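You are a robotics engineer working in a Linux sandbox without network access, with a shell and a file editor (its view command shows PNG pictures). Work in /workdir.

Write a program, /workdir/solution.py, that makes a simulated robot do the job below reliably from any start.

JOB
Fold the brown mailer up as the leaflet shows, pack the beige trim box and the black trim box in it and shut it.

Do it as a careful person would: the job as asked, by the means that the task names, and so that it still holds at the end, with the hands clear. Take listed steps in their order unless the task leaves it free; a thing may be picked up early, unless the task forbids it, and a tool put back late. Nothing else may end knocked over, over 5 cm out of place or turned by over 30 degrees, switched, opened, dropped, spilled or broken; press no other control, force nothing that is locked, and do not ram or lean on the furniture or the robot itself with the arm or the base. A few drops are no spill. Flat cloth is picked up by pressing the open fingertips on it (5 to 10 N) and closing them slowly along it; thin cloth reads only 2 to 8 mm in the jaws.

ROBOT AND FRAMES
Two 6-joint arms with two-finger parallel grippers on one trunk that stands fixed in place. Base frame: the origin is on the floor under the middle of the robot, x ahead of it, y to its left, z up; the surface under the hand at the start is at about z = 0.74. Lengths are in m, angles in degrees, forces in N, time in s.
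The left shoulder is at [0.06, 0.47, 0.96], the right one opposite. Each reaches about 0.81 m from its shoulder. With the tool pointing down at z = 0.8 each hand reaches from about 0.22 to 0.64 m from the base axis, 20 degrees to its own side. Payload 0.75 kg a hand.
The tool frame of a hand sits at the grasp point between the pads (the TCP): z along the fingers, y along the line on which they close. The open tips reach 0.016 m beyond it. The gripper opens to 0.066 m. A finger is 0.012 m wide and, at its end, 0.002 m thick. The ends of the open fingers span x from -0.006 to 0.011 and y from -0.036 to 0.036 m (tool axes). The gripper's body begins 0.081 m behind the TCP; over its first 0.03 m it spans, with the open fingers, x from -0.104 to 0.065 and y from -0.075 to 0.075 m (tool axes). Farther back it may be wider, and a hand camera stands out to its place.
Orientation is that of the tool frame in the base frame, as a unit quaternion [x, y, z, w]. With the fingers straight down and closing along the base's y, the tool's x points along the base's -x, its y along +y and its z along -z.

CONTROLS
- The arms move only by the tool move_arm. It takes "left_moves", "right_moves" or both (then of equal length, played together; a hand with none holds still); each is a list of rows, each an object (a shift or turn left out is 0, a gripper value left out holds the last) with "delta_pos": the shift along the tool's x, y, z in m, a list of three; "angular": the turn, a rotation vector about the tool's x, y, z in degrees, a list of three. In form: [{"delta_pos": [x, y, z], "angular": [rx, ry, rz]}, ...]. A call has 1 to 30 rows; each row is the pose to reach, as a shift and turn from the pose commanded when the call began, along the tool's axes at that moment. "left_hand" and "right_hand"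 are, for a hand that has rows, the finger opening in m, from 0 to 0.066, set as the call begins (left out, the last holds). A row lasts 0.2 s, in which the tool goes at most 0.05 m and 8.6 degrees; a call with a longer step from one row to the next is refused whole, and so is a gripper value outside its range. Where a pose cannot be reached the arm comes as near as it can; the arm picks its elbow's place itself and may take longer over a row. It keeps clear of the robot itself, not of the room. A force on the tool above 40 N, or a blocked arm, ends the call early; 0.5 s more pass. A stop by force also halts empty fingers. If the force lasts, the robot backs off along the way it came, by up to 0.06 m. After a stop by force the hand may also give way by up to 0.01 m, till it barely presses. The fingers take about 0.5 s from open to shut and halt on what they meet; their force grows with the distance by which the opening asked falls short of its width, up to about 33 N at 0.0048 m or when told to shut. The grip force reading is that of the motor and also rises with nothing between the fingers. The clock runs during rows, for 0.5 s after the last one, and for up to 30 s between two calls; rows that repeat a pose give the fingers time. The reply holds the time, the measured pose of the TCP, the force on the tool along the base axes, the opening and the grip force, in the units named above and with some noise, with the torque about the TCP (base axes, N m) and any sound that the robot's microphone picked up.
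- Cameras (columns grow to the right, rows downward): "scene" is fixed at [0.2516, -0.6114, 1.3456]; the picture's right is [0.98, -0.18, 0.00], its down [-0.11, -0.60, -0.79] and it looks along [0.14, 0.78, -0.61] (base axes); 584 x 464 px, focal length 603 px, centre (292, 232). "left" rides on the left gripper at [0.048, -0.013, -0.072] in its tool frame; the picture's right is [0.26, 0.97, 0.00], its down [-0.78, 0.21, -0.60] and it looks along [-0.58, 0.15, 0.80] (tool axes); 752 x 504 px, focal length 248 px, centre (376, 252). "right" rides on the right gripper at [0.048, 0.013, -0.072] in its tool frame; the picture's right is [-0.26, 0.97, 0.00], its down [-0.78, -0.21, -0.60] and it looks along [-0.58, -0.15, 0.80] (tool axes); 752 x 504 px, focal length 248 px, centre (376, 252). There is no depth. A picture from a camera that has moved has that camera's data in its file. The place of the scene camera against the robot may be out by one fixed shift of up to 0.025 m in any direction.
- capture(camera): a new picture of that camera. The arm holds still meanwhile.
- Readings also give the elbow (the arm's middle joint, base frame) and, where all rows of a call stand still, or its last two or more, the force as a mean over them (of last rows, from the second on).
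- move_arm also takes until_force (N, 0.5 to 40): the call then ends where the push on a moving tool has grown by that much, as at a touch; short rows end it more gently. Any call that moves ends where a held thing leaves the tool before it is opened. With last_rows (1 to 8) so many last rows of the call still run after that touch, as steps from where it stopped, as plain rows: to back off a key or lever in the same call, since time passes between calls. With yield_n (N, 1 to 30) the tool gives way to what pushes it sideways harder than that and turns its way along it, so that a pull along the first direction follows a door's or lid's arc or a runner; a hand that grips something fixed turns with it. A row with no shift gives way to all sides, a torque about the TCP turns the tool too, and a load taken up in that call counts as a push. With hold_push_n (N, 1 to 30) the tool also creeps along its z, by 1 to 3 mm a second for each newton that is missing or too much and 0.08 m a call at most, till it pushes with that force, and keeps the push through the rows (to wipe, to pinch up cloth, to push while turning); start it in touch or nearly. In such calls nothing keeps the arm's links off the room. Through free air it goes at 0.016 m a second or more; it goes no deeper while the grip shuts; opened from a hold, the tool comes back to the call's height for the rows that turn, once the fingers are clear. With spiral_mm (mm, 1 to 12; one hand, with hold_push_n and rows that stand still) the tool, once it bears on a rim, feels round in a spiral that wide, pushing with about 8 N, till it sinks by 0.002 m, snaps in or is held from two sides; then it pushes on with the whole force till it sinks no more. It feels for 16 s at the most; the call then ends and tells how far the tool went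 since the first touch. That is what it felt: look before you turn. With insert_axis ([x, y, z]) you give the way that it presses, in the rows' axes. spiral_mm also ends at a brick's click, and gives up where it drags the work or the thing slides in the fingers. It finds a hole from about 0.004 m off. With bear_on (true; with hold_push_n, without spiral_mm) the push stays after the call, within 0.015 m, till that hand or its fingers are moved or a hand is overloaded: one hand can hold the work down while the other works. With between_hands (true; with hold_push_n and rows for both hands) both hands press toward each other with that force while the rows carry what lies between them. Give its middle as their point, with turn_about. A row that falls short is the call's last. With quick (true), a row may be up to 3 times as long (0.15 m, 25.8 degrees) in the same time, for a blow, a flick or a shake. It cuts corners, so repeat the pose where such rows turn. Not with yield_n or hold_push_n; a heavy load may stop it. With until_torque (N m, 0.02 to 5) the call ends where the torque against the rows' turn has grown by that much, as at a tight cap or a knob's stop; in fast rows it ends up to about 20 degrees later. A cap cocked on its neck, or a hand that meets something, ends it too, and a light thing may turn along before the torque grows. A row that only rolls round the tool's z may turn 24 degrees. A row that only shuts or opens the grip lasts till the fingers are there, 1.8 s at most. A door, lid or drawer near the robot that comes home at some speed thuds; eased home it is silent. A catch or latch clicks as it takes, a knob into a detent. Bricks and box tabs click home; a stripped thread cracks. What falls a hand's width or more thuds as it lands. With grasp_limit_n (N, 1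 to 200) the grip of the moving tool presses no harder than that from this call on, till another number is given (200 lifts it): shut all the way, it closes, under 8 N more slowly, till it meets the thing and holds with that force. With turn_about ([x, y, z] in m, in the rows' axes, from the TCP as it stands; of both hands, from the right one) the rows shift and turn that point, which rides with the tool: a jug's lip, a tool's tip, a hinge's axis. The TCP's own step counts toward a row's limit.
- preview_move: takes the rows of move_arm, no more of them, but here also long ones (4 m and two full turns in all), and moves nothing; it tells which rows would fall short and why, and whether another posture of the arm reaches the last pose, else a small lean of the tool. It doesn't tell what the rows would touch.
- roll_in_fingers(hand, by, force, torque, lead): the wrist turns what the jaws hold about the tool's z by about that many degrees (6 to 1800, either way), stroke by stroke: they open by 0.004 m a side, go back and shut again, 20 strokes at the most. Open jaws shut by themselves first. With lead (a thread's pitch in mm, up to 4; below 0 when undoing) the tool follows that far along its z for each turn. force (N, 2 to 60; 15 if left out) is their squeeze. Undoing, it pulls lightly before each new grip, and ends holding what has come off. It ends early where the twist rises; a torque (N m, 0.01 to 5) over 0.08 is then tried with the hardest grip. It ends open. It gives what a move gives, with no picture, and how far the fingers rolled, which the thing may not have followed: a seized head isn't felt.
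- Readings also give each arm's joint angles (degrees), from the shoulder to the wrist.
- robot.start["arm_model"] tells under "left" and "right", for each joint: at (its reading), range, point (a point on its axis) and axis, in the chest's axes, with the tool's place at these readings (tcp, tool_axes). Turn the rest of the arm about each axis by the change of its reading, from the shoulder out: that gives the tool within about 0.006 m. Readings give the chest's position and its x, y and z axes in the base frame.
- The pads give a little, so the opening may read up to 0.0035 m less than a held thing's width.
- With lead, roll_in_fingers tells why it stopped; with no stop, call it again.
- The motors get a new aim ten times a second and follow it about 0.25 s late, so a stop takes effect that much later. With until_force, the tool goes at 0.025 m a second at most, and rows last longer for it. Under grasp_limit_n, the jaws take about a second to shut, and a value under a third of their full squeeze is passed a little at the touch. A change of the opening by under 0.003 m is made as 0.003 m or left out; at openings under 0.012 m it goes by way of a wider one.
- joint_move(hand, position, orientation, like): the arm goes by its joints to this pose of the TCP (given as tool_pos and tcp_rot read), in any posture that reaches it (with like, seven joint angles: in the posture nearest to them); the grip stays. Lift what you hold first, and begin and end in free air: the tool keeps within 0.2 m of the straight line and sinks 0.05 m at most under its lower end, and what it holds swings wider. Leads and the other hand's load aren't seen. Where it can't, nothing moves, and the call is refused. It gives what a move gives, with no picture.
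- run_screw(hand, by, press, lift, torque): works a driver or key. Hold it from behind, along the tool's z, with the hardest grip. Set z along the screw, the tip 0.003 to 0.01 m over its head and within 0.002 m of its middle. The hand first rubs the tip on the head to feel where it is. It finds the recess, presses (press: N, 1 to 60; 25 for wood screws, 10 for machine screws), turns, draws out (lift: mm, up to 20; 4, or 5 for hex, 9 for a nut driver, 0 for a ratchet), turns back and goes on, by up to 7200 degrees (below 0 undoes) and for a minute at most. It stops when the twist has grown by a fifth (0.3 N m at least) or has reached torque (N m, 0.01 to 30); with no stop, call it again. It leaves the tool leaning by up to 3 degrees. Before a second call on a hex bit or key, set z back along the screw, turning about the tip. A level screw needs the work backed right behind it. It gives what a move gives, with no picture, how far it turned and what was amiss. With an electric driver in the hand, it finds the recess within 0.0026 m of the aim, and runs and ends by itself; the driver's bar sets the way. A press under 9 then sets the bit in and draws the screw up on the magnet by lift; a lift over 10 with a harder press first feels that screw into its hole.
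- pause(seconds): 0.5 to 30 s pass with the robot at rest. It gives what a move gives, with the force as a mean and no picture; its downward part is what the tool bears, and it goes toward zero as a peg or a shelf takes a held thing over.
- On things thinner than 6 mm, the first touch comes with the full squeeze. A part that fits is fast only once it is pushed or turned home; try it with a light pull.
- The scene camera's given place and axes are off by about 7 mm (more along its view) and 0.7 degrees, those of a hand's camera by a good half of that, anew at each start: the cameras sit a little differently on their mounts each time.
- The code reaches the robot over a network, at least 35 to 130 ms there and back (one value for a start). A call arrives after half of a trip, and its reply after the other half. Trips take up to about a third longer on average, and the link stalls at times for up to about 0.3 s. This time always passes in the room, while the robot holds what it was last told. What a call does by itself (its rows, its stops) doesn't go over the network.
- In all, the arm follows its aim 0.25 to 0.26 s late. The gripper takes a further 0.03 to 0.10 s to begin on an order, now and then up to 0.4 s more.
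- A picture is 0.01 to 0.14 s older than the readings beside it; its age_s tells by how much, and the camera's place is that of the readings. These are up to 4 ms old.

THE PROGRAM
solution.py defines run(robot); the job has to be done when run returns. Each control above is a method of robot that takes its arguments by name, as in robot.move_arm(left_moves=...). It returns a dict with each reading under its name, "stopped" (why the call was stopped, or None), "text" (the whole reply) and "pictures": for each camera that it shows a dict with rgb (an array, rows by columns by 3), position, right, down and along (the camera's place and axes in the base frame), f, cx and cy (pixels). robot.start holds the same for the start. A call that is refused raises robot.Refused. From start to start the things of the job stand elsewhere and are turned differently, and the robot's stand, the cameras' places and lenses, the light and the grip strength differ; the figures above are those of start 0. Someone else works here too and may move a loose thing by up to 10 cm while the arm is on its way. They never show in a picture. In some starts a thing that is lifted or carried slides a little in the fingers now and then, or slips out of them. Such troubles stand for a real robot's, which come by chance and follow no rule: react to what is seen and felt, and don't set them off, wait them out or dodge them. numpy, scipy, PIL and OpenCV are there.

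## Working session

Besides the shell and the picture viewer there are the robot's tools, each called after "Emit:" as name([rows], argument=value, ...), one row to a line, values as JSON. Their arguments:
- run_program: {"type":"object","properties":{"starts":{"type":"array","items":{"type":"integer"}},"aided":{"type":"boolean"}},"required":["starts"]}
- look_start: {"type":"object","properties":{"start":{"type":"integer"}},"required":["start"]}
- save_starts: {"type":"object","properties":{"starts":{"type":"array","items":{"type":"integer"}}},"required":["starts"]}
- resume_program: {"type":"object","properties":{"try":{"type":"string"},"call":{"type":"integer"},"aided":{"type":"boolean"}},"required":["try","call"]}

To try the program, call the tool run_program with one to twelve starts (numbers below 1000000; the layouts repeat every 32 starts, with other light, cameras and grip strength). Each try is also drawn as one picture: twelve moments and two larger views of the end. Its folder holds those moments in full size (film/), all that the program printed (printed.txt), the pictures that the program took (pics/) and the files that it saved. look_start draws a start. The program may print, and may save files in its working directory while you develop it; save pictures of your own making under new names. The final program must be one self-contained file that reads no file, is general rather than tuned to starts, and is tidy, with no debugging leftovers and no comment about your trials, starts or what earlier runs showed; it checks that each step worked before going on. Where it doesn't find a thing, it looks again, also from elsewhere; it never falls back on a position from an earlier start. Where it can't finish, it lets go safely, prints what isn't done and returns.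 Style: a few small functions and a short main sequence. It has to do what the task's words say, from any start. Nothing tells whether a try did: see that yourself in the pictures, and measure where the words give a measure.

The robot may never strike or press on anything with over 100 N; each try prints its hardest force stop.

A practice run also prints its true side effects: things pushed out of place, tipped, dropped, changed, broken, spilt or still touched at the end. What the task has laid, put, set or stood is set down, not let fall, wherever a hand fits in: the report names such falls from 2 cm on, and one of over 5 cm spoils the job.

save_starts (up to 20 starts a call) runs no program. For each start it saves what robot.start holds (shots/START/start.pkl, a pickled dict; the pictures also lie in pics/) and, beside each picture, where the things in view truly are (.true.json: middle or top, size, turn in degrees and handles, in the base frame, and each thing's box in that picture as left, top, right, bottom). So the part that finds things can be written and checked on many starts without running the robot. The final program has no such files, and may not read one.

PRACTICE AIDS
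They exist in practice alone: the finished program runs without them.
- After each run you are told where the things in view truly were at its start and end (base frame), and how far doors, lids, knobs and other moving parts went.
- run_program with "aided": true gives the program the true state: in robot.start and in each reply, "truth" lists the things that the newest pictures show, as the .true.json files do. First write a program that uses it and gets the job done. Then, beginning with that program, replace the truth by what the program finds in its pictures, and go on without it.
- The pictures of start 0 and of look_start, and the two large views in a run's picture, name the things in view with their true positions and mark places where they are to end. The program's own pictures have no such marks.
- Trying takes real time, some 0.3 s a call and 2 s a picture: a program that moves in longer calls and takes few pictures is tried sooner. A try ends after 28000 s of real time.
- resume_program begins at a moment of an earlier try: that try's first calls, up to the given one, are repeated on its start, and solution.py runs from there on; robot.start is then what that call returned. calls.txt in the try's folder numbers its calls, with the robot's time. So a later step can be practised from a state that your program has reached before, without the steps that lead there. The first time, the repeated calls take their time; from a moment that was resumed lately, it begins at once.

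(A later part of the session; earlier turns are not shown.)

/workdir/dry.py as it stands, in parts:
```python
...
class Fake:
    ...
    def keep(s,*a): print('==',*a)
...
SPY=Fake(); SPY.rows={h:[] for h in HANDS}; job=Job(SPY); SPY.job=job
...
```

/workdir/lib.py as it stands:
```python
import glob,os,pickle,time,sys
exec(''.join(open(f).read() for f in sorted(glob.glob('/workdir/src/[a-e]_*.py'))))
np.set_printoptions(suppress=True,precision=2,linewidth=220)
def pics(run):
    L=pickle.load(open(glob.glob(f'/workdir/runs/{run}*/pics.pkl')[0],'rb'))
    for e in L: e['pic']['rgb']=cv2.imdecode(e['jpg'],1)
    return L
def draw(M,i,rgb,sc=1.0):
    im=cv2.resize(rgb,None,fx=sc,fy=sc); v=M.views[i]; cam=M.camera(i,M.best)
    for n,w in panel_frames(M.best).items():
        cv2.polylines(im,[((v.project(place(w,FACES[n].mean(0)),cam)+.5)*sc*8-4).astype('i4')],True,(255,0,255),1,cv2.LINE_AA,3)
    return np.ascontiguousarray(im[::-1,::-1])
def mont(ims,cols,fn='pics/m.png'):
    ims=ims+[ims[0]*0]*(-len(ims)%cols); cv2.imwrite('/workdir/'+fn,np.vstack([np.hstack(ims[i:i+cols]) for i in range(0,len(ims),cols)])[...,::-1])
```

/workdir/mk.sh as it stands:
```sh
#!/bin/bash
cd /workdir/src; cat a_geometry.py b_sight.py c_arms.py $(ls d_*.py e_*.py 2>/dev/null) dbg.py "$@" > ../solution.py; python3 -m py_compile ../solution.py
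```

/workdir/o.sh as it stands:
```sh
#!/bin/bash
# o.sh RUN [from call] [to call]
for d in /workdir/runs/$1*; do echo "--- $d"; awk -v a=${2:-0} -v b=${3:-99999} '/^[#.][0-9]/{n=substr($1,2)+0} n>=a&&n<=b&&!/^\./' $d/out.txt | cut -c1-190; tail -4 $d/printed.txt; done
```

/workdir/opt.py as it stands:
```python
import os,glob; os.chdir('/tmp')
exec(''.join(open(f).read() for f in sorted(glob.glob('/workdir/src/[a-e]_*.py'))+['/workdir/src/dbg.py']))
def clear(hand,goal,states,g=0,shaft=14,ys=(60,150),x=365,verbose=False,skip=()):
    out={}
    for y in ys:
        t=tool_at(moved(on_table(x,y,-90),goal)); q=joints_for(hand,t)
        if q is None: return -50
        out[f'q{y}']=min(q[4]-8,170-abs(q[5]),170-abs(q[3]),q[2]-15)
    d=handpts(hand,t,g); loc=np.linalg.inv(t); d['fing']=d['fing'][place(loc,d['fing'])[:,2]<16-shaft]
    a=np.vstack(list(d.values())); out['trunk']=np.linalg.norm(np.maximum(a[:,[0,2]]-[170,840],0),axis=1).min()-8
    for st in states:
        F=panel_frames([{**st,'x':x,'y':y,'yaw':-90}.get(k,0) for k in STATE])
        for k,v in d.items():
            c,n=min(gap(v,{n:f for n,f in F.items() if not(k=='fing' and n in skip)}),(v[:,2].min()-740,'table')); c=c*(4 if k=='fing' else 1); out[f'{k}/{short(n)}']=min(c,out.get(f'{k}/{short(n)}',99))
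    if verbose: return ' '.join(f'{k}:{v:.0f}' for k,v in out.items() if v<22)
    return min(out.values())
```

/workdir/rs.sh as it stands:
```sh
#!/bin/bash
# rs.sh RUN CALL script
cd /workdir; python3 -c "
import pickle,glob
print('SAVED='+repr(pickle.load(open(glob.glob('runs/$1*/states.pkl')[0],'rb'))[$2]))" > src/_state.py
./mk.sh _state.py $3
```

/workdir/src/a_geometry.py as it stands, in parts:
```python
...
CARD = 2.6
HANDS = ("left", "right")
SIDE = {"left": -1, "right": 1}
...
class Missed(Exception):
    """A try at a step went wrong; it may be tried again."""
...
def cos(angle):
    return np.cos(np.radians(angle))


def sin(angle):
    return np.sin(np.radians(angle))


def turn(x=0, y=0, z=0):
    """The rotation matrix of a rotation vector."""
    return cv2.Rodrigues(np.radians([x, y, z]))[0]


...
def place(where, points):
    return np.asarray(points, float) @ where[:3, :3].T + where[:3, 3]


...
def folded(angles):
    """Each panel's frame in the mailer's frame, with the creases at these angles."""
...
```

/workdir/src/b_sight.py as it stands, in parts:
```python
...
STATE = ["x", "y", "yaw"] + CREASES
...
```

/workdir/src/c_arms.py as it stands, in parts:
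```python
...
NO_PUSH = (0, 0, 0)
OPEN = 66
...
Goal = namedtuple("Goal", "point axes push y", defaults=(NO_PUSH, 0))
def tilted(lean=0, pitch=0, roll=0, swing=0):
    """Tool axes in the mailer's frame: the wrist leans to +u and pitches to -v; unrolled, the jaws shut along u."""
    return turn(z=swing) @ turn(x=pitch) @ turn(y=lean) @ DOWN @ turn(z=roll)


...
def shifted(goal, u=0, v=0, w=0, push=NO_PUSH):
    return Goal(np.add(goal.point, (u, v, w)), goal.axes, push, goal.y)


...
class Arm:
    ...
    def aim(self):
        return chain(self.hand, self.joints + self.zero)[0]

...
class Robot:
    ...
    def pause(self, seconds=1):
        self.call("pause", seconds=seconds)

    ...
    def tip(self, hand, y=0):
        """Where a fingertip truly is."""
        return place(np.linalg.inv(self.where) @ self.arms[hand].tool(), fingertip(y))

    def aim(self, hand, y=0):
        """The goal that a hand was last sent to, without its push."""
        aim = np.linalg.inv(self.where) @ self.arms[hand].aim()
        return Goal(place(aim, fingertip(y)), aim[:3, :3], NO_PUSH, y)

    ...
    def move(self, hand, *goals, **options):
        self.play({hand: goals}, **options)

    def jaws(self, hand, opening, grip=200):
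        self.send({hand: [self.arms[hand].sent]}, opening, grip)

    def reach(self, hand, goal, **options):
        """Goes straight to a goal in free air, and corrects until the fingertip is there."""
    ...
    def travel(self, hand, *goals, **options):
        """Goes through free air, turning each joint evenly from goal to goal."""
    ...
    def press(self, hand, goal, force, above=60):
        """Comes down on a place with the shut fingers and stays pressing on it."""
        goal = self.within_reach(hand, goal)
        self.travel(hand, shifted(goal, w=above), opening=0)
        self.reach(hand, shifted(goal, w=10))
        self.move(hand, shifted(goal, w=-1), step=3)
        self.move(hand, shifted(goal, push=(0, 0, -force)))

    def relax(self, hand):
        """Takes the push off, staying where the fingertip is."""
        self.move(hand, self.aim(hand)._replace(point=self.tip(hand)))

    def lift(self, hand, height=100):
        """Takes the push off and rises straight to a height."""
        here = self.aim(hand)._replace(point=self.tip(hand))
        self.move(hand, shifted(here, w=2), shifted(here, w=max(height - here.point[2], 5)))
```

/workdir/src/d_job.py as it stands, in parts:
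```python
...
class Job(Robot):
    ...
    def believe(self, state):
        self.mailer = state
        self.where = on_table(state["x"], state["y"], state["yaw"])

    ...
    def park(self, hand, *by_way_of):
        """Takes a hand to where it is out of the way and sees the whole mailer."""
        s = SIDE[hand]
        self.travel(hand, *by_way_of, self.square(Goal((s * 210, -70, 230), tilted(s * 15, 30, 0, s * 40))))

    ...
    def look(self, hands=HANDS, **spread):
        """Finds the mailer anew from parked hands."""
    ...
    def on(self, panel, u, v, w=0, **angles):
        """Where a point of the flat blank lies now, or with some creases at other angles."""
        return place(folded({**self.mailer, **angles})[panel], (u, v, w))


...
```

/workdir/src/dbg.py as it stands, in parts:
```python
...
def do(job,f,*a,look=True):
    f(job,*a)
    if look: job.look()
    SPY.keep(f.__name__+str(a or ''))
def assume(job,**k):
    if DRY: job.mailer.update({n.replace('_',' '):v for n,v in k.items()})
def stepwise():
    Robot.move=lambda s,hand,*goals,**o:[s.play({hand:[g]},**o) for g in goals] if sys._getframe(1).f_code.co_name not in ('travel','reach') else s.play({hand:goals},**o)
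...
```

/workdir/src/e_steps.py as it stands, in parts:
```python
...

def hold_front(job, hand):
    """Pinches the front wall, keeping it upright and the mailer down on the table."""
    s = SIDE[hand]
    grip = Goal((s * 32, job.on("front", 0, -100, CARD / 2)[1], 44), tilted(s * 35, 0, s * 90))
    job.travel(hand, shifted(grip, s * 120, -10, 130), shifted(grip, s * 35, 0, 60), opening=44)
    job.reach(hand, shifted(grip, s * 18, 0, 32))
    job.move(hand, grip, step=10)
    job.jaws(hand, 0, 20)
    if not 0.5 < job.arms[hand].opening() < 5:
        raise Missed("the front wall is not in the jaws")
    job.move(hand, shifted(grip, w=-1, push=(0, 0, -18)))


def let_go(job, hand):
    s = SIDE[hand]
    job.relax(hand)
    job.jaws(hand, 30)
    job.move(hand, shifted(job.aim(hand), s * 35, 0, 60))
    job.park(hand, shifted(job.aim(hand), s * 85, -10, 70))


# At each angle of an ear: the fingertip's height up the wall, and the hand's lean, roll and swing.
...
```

```bash
cd /workdir; python3 - <<'E'
p='src/c_arms.py'; s=open(p).read()
s=s.replace('''        """Takes the push off, staying where the fingertip is."""
        self.move(hand, self.aim(hand)._replace(point=self.tip(hand)))
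''','''        """Takes most of the push off, staying where the fingertip is."""
        self.move(hand, self.aim(hand)._replace(point=self.tip(hand), push=(0, 0, -3)))

    def pinch(self, hand, grip=20):
        """Shuts the jaws on one layer of card."""
        self.jaws(hand, 0, grip)
        if not 0.7 < self.arms[hand].opening() < 5:
            raise Missed("the card is not in the jaws")
''')
open(p,'w').write(s)
p='src/e_steps.py'; s=open(p).read()
s=s.replace('''    job.jaws(hand, 0, 20)
    if not 0.5 < job.arms[hand].opening() < 5:
        raise Missed("the front wall is not in the jaws")
    job.move(hand, shifted(grip, w=-1, push=(0, 0, -18)))''','''    job.pinch(hand)
    job.move(hand, shifted(grip, w=-1, push=(0, 0, -force)))''').replace("def hold_front(job, hand):","def hold_front(job, hand, force=18):")
s=s.replace('''        job.relax(hand)
        job.jaws(hand, 0)
        if job.clicks >= wanted:
            break
''','''        job.relax(hand)
        if job.clicks < wanted:
            job.jaws(hand, 0)
        if job.clicks >= wanted:
            break
''')
s+='''

def slide(job, target):
    """Slides the folded mailer to a place (x, y, yaw) by its front wall."""
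    hand = "left" if job.mailer["y"] + target[1] > 120 else "right"
    hold_front(job, hand, 0)
    grip = job.aim(hand)
    job.believe(dict(job.mailer, **dict(zip(STATE, target))))
    job.move(hand, grip, grip, step=12)
    let_go(job, hand)
'''
open(p,'w').write(s)
open('src/g_lid.py','w').write('''

# ---------------------------------------------------------------- the lid

LID_HINGE, LID_LENGTH = np.array([0, 54.1, 64.3]), 104.6


def hold_lid(job, hand):
    """Pinches the tuck flap from above, which keeps the lid upright."""
    s = SIDE[hand]
    grip = Goal(job.on("tuck", s * 28, 262, CARD / 2), tilted(s * 25, 0, -s * 90))
    job.travel(hand, shifted(grip, s * 110, -30, 65), shifted(grip, s * 35, 0, 55), opening=56)
    job.reach(hand, shifted(grip, s * 14, 0, 30))
    job.move(hand, grip, step=10)
    job.pinch(hand)
    job.move(hand, Goal((s * 28, 52, 209), grip.axes, (0, 0, -5)), step=5)
    job.mailer.update(back=90, lid=0, tuck=0)


def let_lid_go(job, hand):
    s = SIDE[hand]
    job.relax(hand)
    job.jaws(hand, 50)
    job.move(hand, shifted(job.aim(hand), s * 40, 0, 55))
    job.park(hand, shifted(job.aim(hand), s * 70, -30, 10))


def fold_wing(job, hand):
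    """Sweeps a wing forwards with the rear finger, then squeezes it against the lid."""
    s, wing, axes = SIDE[hand], f"{hand} wing", tilted(SIDE[hand] * 55, 0, -SIDE[hand] * 90)

    def at(angle, gap=3, force=0):
        panel, share = folded({**job.mailer, wing: angle})[wing], np.clip(angle / 90, 0, 1)
        return Goal(place(panel, (s * (121 - 6 * share), 161 + 18 * share, -gap)), axes, panel[:3, 2] * force, s * 34)

    start = min(job.mailer[wing], 75)
    job.travel(hand, Goal((s * 200, 0, 170), axes), shifted(at(start, 22), s * 55, 0, 45), opening=OPEN)
    job.reach(hand, at(start, 16))
    job.move(hand, *[at(angle, force=2) for angle in np.linspace(start, 135, 10)], step=6)
    job.move(hand, Goal(job.on("lid", s * 42, 177, 4), axes), opening=9)
    job.pause(4)
    job.move(hand, Goal(job.on("lid", s * 46, 177, 24), axes), opening=60)
    job.move(hand, Goal(job.on("lid", s * 120, 215, 30), axes), step=12)
    job.park(hand, Goal((s * 200, 0, 200), axes))


def hold_wall(job):
    """Presses on the top of the right wall, outside the lid's way."""
    job.press("right", Goal((84, -5, 66), tilted(47)), 12, above=45)
    if job.tip("right")[2] < 60:
        raise Missed("the fingers slipped off the wall")


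def on_tuck(lid, tuck, u, r, gap=0):
    """A point r along the tuck flap and gap off its outer face, with the lid and the flap at these angles."""
    return LID_HINGE + turn(x=lid) @ ((u, 0, LID_LENGTH) + turn(x=tuck) @ (0, gap, r))


def fold_tuck(job):
    """Takes the tuck flap by its faces and bends it past square, with the lid leant back."""
    def at(lid, tuck, r=30, u=-15):
        return Goal(on_tuck(lid, tuck, u, r), turn(x=lid + tuck) @ tilted(-16, 0, 90))

    now = job.mailer["back"] + job.mailer["lid"] - 90, job.mailer["tuck"]
    job.travel("left", at(*now, 100, -110), at(*now, 85, -40), opening=50)
    job.reach("left", at(*now, 65, -25))
    job.move("left", at(*now), step=10)
    job.pinch("left", 25)
    job.move("left", *[at(lid, tuck) for lid, tuck in ((0, 20), (-4, 44), (-8, 66), (-12, 87), (-16, 109))
                       if tuck > now[1]], step=8)
    job.pause(4)
    job.move("left", at(-8, 75), at(-3, 55), step=10)
    job.jaws("left", 30)
    job.move("left", at(-3, 55, 85))
    job.mailer.update(lid=0, tuck=55)


def shut_lid(job):
    """Brings the lid down with one finger on it, while the other steers the tuck flap in behind the front wall."""
    opening = 44

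    def axes(pitch):
        return turn(x=pitch) @ tilted(-15, 0, 90)

    def at(lid, tuck, pitch, r=None, gap=1.3):
        r = r or (opening * cos(lid - pitch) - 1.8) / sin(tuck)
        return Goal(on_tuck(lid, tuck, 10, r, gap), axes(pitch), NO_PUSH, -opening / 2)

    def on_lid(lid, pitch, force=0):
        return Goal(LID_HINGE + turn(x=lid) @ (10, 1.3, 75), axes(pitch), (0, 0, -force), OPEN / 2)

    now = job.mailer["back"] + job.mailer["lid"] - 90, job.mailer["tuck"]
    job.move("left", at(*now, 0, 75, 30), opening=opening)
    job.reach("left", at(*now, 0, 48, 14))
    job.move("left", at(0, 52, 0, 48), at(4, 64, 0, 48), at(5, 80, 0, 48), at(5, 97, 0, 47), at(8, 110, 3, 45), step=6)
    job.move("left", *[at(*key) for key in ((20, 110, 5), (32, 110, 10), (45, 110, 16), (55, 111, 20), (61, 110, 22),
                                            (67, 107, 22), (72, 104, 22))], step=6)
    job.move("left", job.aim("left", opening / 2)._replace(axes=axes(10), y=OPEN / 2), opening=OPEN)
    job.move("left", on_lid(75, 5), on_lid(83, 0), on_lid(90, -3), on_lid(90, -3, 5), step=4)
    job.pause(8)
    for hand in HANDS:
        job.lift(hand, 130)
        job.park(hand)
''')
E
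sed -i 's/\$(ls d_\*.py e_\*.py 2>\/dev\/null)/$(ls d_*.py e_*.py f_*.py g_*.py 2>\/dev\/null)/' mk.sh; sed -i 's/\[a-e\]_/[a-g]_/' lib.py opt.py
cat > src/x2.py <<'E'
def main(job):
    job.carrying=False; job.edge=-430
    do(job,slide,(372,100,-90))
    hold_lid(job,'left'); SPY.keep('mast'); fold_wing(job,'right'); assume(job,right_wing=95); let_lid_go(job,'left'); job.look(); SPY.keep('right wing')
    hold_lid(job,'right'); fold_wing(job,'left'); assume(job,left_wing=95); let_lid_go(job,'right'); job.look(); SPY.keep('wings')
    hold_wall(job); fold_tuck(job); SPY.keep('tuck'); shut_lid(job); job.look()
E
./rs.sh 102 368 x2.py; python3 dry.py 2>&1 | cut -c1-170
```

```text
== slide((372, 100, -90),)
== mast
== right wing
31 travel<hold_lid r (63 54 264) q(46 -1 14 15 40 -47)(51 54 111 18 92 -5) | 
Traceback (most recent call last):
  File "/workdir/dry.py", line 39, in <module>
    main(job)
    ~~~~^^^^^
  File "<string>", line 1222, in main
  File "<string>", line 995, in hold_lid
  File "<string>", line 577, in reach
  File "<string>", line 567, in move
  File "<string>", line 562, in play
  File "<string>", line 1199, in _cmd
  File "<string>", line 474, in command
  File "<string>", line 441, in solve
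Missed: the right hand cannot reach
```

```bash
cd /workdir; sed -i 's/CARD \/ 2), tilted(s \* 25, 0, -s \* 90))/CARD \/ 2), tilted(s * 42, 0, -s * 90))/; s/job.travel(hand, shifted(grip, s \* 110, -30, 65), shifted(grip, s \* 35, 0, 55), opening=56)/job.travel(hand, shifted(grip, s * 130, -30, 55), shifted(grip, s * 50, 0, 50), opening=56)/; s/job.reach(hand, shifted(grip, s \* 14, 0, 30))/job.reach(hand, shifted(grip, s * 24, 0, 30))/; s/shifted(job.aim(hand), s \* 40, 0, 55))/shifted(job.aim(hand), s * 50, 0, 50))/' src/g_lid.py; ./rs.sh 102 368 x2.py; python3 dry.py 2>&1 | cut -c1-170; sed 's/372,100/372,40/' -i solution.py;  python3 dry.py 2>&1 | cut -c1-170; ./rs.sh 102 368 x2.py
```

```text
== slide((372, 100, -90),)
== mast
== right wing
== wings
47 travel<press r (84 -5 111) | fing/wingR:9
== tuck
62 shut_lid l (10 -28 78) | rail/tuck:0
63 shut_lid l (10 -40 80) | rail/tuck:0
64 shut_lid l (10 -54 67) | rail/tuck:0
65 lift<shut_lid l (10 -54 130) | rail/tuck:0
66 travel<park l (-210 -70 230) | fing/tuck:0
== slide((372, 40, -90),)
== mast
== right wing
== wings
48 travel<press r (84 -5 111) | fing/wingR:9
== tuck
63 shut_lid l (10 -28 78) | rail/tuck:0
64 shut_lid l (10 -40 80) | rail/tuck:0
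65 shut_lid l (10 -54 67) | rail/tuck:0
66 lift<shut_lid l (10 -54 130) | rail/tuck:0
67 travel<park l (-210 -70 230) | fing/tuck:0
```

Emit:
resume_program(try="102_start30", call=368, aided=true)

```text
start 30: the program ran to its end; ended at 962 s after 81 calls; force stops 1, the hardest at 50 N; side effects: ml box flap is still touched; ml box right roll is still touched; picture: runs/103_start30/film.png
truly, at the start (base frame, m): brown mailer middle [0.321, -0.024, 0.741], turned -93.0 degrees; trim box middle [0.307, -0.342, 0.75], turned -115.0 degrees; brown mailer inside top [0.325, -0.024, 0.743], turned -93.0 degrees; trim box middle [0.462, -0.269, 0.75], turned -169.0 degrees; brown mailer right inner wall middle [0.313, -0.213, 0.741], turned to 0.0 degrees (shut 90.0, open 0.0); brown mailer front wall middle [0.236, -0.02, 0.741], turned to 0.0 degrees (shut 90.0, open 0.0); brown mailer right wall top middle [0.315, -0.178, 0.741], turned to 0.0 degrees (shut 90.0, open 0.0); brown mailer left front ear middle [0.242, 0.089, 0.741], turned to -0.0 degrees (shut 90.0, open 0.0); brown mailer left outer wall middle [0.327, 0.096, 0.741], turned to -0.0 degrees (shut 90.0, open 0.0); brown mailer back wall middle [0.407, -0.027, 0.741], turned to -0.0 degrees (shut 90.0, open 0.0); brown mailer left wall top middle [0.328, 0.131, 0.741], turned to 0.0 degrees (shut 90.0, open 0.0); brown mailer right front ear middle [0.233, -0.128, 0.741], turned to -0.0 degrees (shut 90.0, open 0.0); brown mailer right outer wall middle [0.316, -0.143, 0.741], turned to -0.0 degrees (shut 90.0, open 0.0); brown mailer left back ear middle [0.41, 0.081, 0.741], turned to 0.0 degrees (shut 90.0, open 0.0); brown mailer left inner wall middle [0.33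, 0.165, 0.741], turned to 0.0 degrees (shut 90.0, open 0.0); brown mailer right back ear middle [0.401, -0.136, 0.741], turned to 0.0 degrees (shut 90.0, open 0.0)
truly, at the end (base frame, m): brown mailer middle [0.403, 0.101, 0.741], turned -110.0 degrees; trim box middle [0.307, -0.342, 0.75], turned -115.0 degrees; brown mailer inside top [0.407, 0.1, 0.743], turned -110.0 degrees; trim box middle [0.462, -0.269, 0.75], turned -169.0 degrees; brown mailer right wall top middle [0.374, 0.021, 0.805], turned to 83.1 degrees (shut 90.0, open 0.0); brown mailer tuck flap middle [0.386, 0.108, 0.888], turned to 87.0 degrees (shut 90.0, open 0.0); brown mailer right lid wing middle [0.387, 0.029, 0.842], turned to 98.9 degrees (shut 90.0, open 0.0); brown mailer right outer wall middle [0.373, 0.018, 0.773], turned to 89.6 degrees (shut 90.0, open 0.0); brown mailer right inner wall middle [0.375, 0.025, 0.774], turned to 96.2 degrees (shut 90.0, open 0.0); brown mailer lid middle [0.432, 0.091, 0.852], turned to 25.4 degrees (shut 90.0, open 0.0); brown mailer left lid wing middle [0.437, 0.167, 0.842], turned to 99.6 degrees (shut 90.0, open 0.0); brown mailer back wall middle [0.454, 0.083, 0.773], turned to 90.6 degrees (shut 90.0, open 0.0); brown mailer front wall middle [0.352, 0.12, 0.773], turned to 90.2 degrees (shut 90.0, open 0.0); brown mailer left wall top middle [0.432, 0.181, 0.805], turned to 80.7 degrees (shut 90.0, open 0.0); brown mailer left inner wall middle [0.431, 0.178, 0.775], turned to 98.6 degrees (shut 90.0, open 0.0); brown mailer left front ear middle [0.404, 0.192, 0.772], turned to 89.5 degrees (shut 90.0, open 0.0)
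truly, parts that move: brown mailer right inner wall turns from 90 (shut) to 0 (open) degrees: 0 at the start, 0 to 109.7 on the way, 96.2 at the end; brown mailer front wall turns from 90 (shut) to 0 (open) degrees: 0 at the start, 0 to 90.6 on the way, 90.2 at the end; brown mailer right wall top turns from 90 (shut) to 0 (open) degrees: 0 at the start, 0 to 98.1 on the way, 83.1 at the end; brown mailer left front ear turns from 90 (shut) to 0 (open) degrees: -0 at the start, -0 to 115.5 on the way, 89.5 at the end; brown mailer left outer wall turns from 90 (shut) to 0 (open) degrees: -0 at the start, -0 to 91.2 on the way, 89.6 at the end; brown mailer back wall turns from 90 (shut) to 0 (open) degrees: -0 at the start, -0 to 90.6 on the way, 90.6 at the end; brown mailer left wall top turns from 90 (shut) to 0 (open) degrees: 0 at the start, -0.3 to 97.6 on the way, 80.7 at the end; brown mailer right front ear turns from 90 (shut) to 0 (open) degrees: -0 at the start, -0 to 111.4 on the way, 89.5 at the end
```

```bash
cd /workdir; ./o.sh 103
```

```text
--- /workdir/runs/103_start30
#372 hold_front<slide l (-32 -54 44) e(0 0 0) F(-5 -4 4) g44.0 
#374 hold_front<slide l (-30 -53 45) e(2 1 2) F(-5 -3 3) g2.5 
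#375 slide<do l (-30 -54 45) e(2 0 2) F(5 4 -4) g2.5 y=106 yaw=-90
#376 relax<let_go l (-31 -55 44) e(-1 -1 -1) F(1 3 2) g2.5 
#378 let_go<slide l (-65 -55 104) e(1 -1 0) F(5 5 -4) g30.5 
#384 look share 0.94 n 606 (372 101 -90) err (0.6 0.1 0.0) 
== 384 slide((372, 100, -90),) x=367 y=106 yaw=-90 innerR=99 front=90 topR=81 fearL=90 outerL=90 back=90 topL=81 fearR=90 outerR=90 bearL=90 innerL=99 bearR=90
#387 hold_lid l (-29 56 209) e(-1 0 0) F(1 1 3) g55.5 
#389 hold_lid l (-29 55 207) e(-1 3 -2) F(2 6 8) g2.0 
== 389 mast x=367 y=106 yaw=-90 innerR=99 front=90 topR=81 fearL=90 outerL=90 back=90 topL=81 fearR=90 outerR=90 bearL=90 innerL=99 bearR=90
#395 fold_wing r (56 28 126) e(2 3 0) F(9 -9 2) x=365 y=108 yaw=-92 wingR=143
#396 fold_wing r (43 52 124) e(1 0 0) F(9 -7 3) g8.3 x=367 y=106 yaw=-90 wingR=172
#398 fold_wing r (46 31 126) e(0 -1 2) F(-8 8 -3) g60.5 wingR=101
#399 fold_wing r (121 27 164) e(1 1 2) F(-5 7 -3) g60.5 wingR=99
#402 relax<let_lid_go l (-29 53 207) e(0 1 0) F(0 2 8) g2.0 
#404 let_lid_go l (-80 54 257) e(-2 1 1) F(0 0 -4) g50.0 
#409 look share 0.95 n 670 (372 101 -90) err (0.2 0.1 -0.2) 
== 409 right wing x=368 y=106 yaw=-90 innerR=99 front=90 topR=81 fearL=90 outerL=90 back=90 topL=81 fearR=90 outerR=90 bearL=90 innerL=99 bearR=90 wingR=99
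#412 hold_lid r (29 53 209) e(1 0 0) F(11 -8 0) g56.0 
#414 hold_lid r (27 53 210) e(-1 1 1) F(-7 7 10) g2.0 
#417 fold_wing l (-55 28 127) e(-2 3 0) F(-5 -8 2) yaw=-88 wingL=142
#418 fold_wing l (-45 55 123) e(-3 3 -1) F(0 4 2) g8.5 x=372 yaw=-91 wingL=172
#420 fold_wing l (-47 32 124) e(-1 1 0) F(2 8 -5) g60.0 wingL=100
#421 fold_wing l (-120 26 162) e(0 1 0) F(3 8 -4) g60.0 
#423 relax<let_lid_go r (28 52 210) e(0 -1 1) F(3 -3 -2) g2.0 tuck=-1
#425 let_lid_go r (79 55 261) e(1 2 1) F(-10 9 1) g50.0 
#430 look share 0.96 n 644 (376 101 -91) err (0.6 -0.5 -1.0) 
== 430 wings x=371 y=106 yaw=-90 innerR=99 front=90 topR=81 fearL=90 outerL=90 back=90 topL=81 fearR=90 outerR=90 bearL=90 innerL=99 bearR=90 wingL=100 wingR=99
#437 fold_tuck l (-16 51 199) e(-1 1 1) F(1 1 4) g50.0 
#439 fold_tuck l (-15 53 166) e(0 0 3) F(-6 -5 6) g1.8 back=87 lid=-9 tuck=106
#441 fold_tuck l (-15 35 185) e(0 -1 -2) F(0 0 -1) g1.8 back=90 lid=-1 tuck=53
#443 fold_tuck l (-15 -7 221) e(0 1 0) F(7 3 -2) g29.7 
== 443 tuck x=371 y=106 yaw=-91 innerR=97 front=90 topR=82 fearL=90 outerL=90 back=90 topL=81 fearR=90 outerR=90 bearL=90 innerL=99 bearR=90 wingL=100 tuck=53 wingR=99
#444 shut_lid l (8 10 236) e(-2 2 -1) F(-8 -9 -3) g43.7 topR=82
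#445 reach<shut_lid l (9 22 207) e(-1 0 -1) F(0 0 4) g43.7 innerR=97
#446 shut_lid l (11 8 169) e(1 9 21) F(1 4 12) g43.7 tuck=96
#447 shut_lid l (15 -10 145) e(5 39 76) F(0 -3 -3) g44.0 stopped in row 15 (left hand): the force on the tool passed its limit at 50 N (the readings are from after the stop); the commanded p
MISSED stopped in row 15 (left hand): the force on the tool passed its limit at 50 N (the readings are from after the stop); the commanded pose is now the measured one
== 449 end x=403 y=101 yaw=-110 innerR=96 front=90 topR=83 fearL=90 outerL=90 back=91 topL=81 fearR=90 outerR=90 bearL=90 innerL=99 bearR=90 lid=25 wingL=100 tuck=87 wingR=99
```

```bash
cd /workdir; python3 - <<'E'
p='src/g_lid.py'; s=open(p).read()
a=s.index('def shut_lid')
s=s[:a]+'''def shut_lid(job):
    """Brings the lid down with one finger on it, while the other steers the tuck flap in behind the front wall."""
    def axes(pitch):
        return turn(x=pitch) @ tilted(-15, 0, 90)

    def on_flap(lid, tuck, pitch, opening, r, gap=1.3):
        return Goal(on_tuck(lid, tuck, 10, r, gap), axes(pitch), NO_PUSH, -opening / 2)

    def on_lid(lid, pitch, force=0):
        return Goal(LID_HINGE + turn(x=lid) @ (10, 1.3, 75), axes(pitch), (0, 0, -force), OPEN / 2)

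    lid, tuck = job.mailer["back"] + job.mailer["lid"] - 90, job.mailer["tuck"]
    job.move("left", on_flap(lid, tuck, 0, OPEN, 75, 30), opening=OPEN)
    job.reach("left", on_flap(lid, tuck, 0, OPEN, 47, 14))
    job.move("left", *[on_flap(lid + 1, angle, 0, OPEN, 46) for angle in np.linspace(tuck, 110, 5)], step=6)
    job.move("left", on_flap(max(lid, 6), 110, 3, 44, 45), opening=44)
    cradle = ((20, 110, 5), (32, 110, 10), (45, 110, 16), (55, 111, 20), (61, 110, 22), (67, 107, 22), (72, 104, 22))
    job.move("left", *[on_flap(lid, tuck, pitch, 44, (44 * cos(lid - pitch) - 1.8) / sin(tuck))
                       for lid, tuck, pitch in cradle], step=6)
    job.move("left", job.aim("left", 22)._replace(axes=axes(10), y=OPEN / 2), opening=OPEN)
    job.move("left", on_lid(75, 5), on_lid(83, 0), on_lid(90, -3), on_lid(90, -3, 5), step=4)
    job.pause(8)
    for hand in HANDS:
        job.lift(hand, 130)
        job.park(hand)
'''
open(p,'w').write(s)
E
cat > src/x2.py <<'E'
def main(job):
    stepwise(); shut_lid(job); job.look()
E
./rs.sh 103 443 x2.py
```

```text
(no output)
```

Emit:
resume_program(try="103_start30", call=443, aided=true)

```text
start 30: the program ran to its end; ended at 996 s after 31 calls; force stops 0; side effects: none; picture: runs/104_start30/film.png
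truly, at the start (base frame, m): brown mailer middle [0.321, -0.024, 0.741], turned -93.0 degrees; trim box middle [0.307, -0.342, 0.75], turned -115.0 degrees; brown mailer inside top [0.325, -0.024, 0.743], turned -93.0 degrees; trim box middle [0.462, -0.269, 0.75], turned -169.0 degrees; brown mailer right inner wall middle [0.313, -0.213, 0.741], turned to 0.0 degrees (shut 90.0, open 0.0); brown mailer front wall middle [0.236, -0.02, 0.741], turned to 0.0 degrees (shut 90.0, open 0.0); brown mailer right wall top middle [0.315, -0.178, 0.741], turned to 0.0 degrees (shut 90.0, open 0.0); brown mailer left front ear middle [0.242, 0.089, 0.741], turned to -0.0 degrees (shut 90.0, open 0.0); brown mailer left outer wall middle [0.327, 0.096, 0.741], turned to -0.0 degrees (shut 90.0, open 0.0); brown mailer back wall middle [0.407, -0.027, 0.741], turned to -0.0 degrees (shut 90.0, open 0.0); brown mailer left wall top middle [0.328, 0.131, 0.741], turned to 0.0 degrees (shut 90.0, open 0.0); brown mailer right front ear middle [0.233, -0.128, 0.741], turned to -0.0 degrees (shut 90.0, open 0.0); brown mailer right outer wall middle [0.316, -0.143, 0.741], turned to -0.0 degrees (shut 90.0, open 0.0); brown mailer left back ear middle [0.41, 0.081, 0.741], turned to 0.0 degrees (shut 90.0, open 0.0); brown mailer left inner wall middle [0.33, 0.165, 0.741], turned to 0.0 degrees (shut 90.0, open 0.0); brown mailer right back ear middle [0.401, -0.136, 0.741], turned to 0.0 degrees (shut 90.0, open 0.0)
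truly, at the end (base frame, m): trim box middle [0.307, -0.342, 0.75], turned -115.0 degrees; trim box middle [0.462, -0.269, 0.75], turned -169.0 degrees; brown mailer right wall top middle [0.369, 0.021, 0.805], turned to 82.8 degrees (shut 90.0, open 0.0); brown mailer left wall top middle [0.373, 0.191, 0.805], turned to 80.7 degrees (shut 90.0, open 0.0); leather swatch middle [0.273, 0.44, 0.758], turned -90.0 degrees; brown mailer right outer wall middle [0.369, 0.017, 0.773], turned to 89.6 degrees (shut 90.0, open 0.0); brown mailer left outer wall middle [0.373, 0.194, 0.773], turned to 89.6 degrees (shut 90.0, open 0.0); leather swatch middle [0.351, 0.44, 0.758], turned -90.0 degrees; brown mailer right inner wall middle [0.37, 0.024, 0.774], turned to 96.5 degrees (shut 90.0, open 0.0); brown mailer right lid wing middle [0.371, 0.032, 0.779], turned to 98.9 degrees (shut 90.0, open 0.0); brown mailer left inner wall middle [0.373, 0.187, 0.775], turned to 98.6 degrees (shut 90.0, open 0.0); brown mailer left lid wing middle [0.374, 0.179, 0.779], turned to 99.6 degrees (shut 90.0, open 0.0); swatch rest middle [0.39, 0.44, 0.748], turned -90.0 degrees; leather swatch middle [0.429, 0.44, 0.758], turned -90.0 degrees; brown mailer lid middle [0.371, 0.106, 0.802], turned to 91.3 degrees (shut 90.0, open 0.0); brown mailer front wall middle [0.317, 0.107, 0.773], turned to 89.3 degrees (shut 90.0, open 0.0)
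truly, parts that move: brown mailer right inner wall turns from 90 (shut) to 0 (open) degrees: 0 at the start, 0 to 98.7 on the way, 96.5 at the end; brown mailer front wall turns from 90 (shut) to 0 (open) degrees: 0 at the start, 0 to 90.2 on the way, 89.3 at the end; brown mailer right wall top turns from 90 (shut) to 0 (open) degrees: 0 at the start, 0 to 82.8 on the way, 82.8 at the end; brown mailer left front ear turns from 90 (shut) to 0 (open) degrees: -0 at the start, -0 to -0 on the way, -0 at the end; brown mailer left outer wall turns from 90 (shut) to 0 (open) degrees: -0 at the start, -0 to 89.6 on the way, 89.6 at the end; brown mailer back wall turns from 90 (shut) to 0 (open) degrees: -0 at the start, -0 to 91.2 on the way, 91.1 at the end; brown mailer left wall top turns from 90 (shut) to 0 (open) degrees: 0 at the start, 0 to 80.7 on the way, 80.7 at the end; brown mailer right front ear turns from 90 (shut) to 0 (open) degrees: -0 at the start, -0 to -0 on the way, -0 at the end
```

```bash
cd /workdir; ./o.sh 104
```

```text
--- /workdir/runs/104_start30
#444 shut_lid l (8 10 235) e(-2 2 -1) F(-7 -9 -2) 
#446 shut_lid l (9 14 197) e(-1 0 2) F(9 10 1) lid=1 tuck=57
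#447 shut_lid l (9 10 188) e(-1 1 2) F(7 9 1) tuck=69
#448 shut_lid l (10 7 179) e(0 1 4) F(4 6 3) tuck=81
#449 shut_lid l (9 6 167) e(-1 0 3) F(0 2 5) tuck=96
#450 shut_lid l (9 8 156) e(-1 0 3) F(1 1 6) lid=3 tuck=110
#451 shut_lid l (9 3 153) e(-1 1 4) F(6 9 1) g44.0 lid=5
#452 shut_lid l (10 -12 142) e(0 4 6) F(6 7 2) g44.2 back=91 lid=14
#453 shut_lid l (10 -23 130) e(0 5 9) F(5 6 4) g44.7 lid=23 tuck=112
#454 shut_lid l (11 -35 110) e(1 2 7) F(5 5 3) g43.5 lid=38 tuck=114
#455 shut_lid l (12 -42 94) e(2 0 5) F(0 0 6) g43.5 lid=51
#456 shut_lid l (12 -45 85) e(2 -1 4) F(1 -1 8) g43.5 lid=58 tuck=112
#457 shut_lid l (12 -49 78) e(2 -2 3) F(1 -1 7) g43.5 lid=65 tuck=108
#458 shut_lid l (12 -51 72) e(2 -2 3) F(0 -1 8) g43.7 lid=71 tuck=104
#459 shut_lid l (9 -2 89) e(-1 5 3) F(-5 -4 2) lid=69
#460 shut_lid l (9 -9 89) e(-1 9 4) F(-5 -2 3) lid=70
#461 shut_lid l (9 -14 78) e(-1 6 3) F(-6 -4 3) lid=80 tuck=98
#462 shut_lid l (10 -16 70) e(0 5 4) F(-6 -4 4) lid=87 tuck=92
#463 shut_lid l (8 -17 65) e(-2 4 -1) F(4 3 7) lid=91 tuck=88
#474 look share 0.99 n 677 (376 101 -91) err (0.8 -0.4 -0.5) 
== 474 end x=371 y=106 yaw=-91 innerR=96 front=89 topR=83 fearL=90 outerL=90 back=91 topL=81 fearR=90 outerR=90 bearL=90 innerL=99 bearR=90 lid=91 wingL=100 tuck=88 wingR=99
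```

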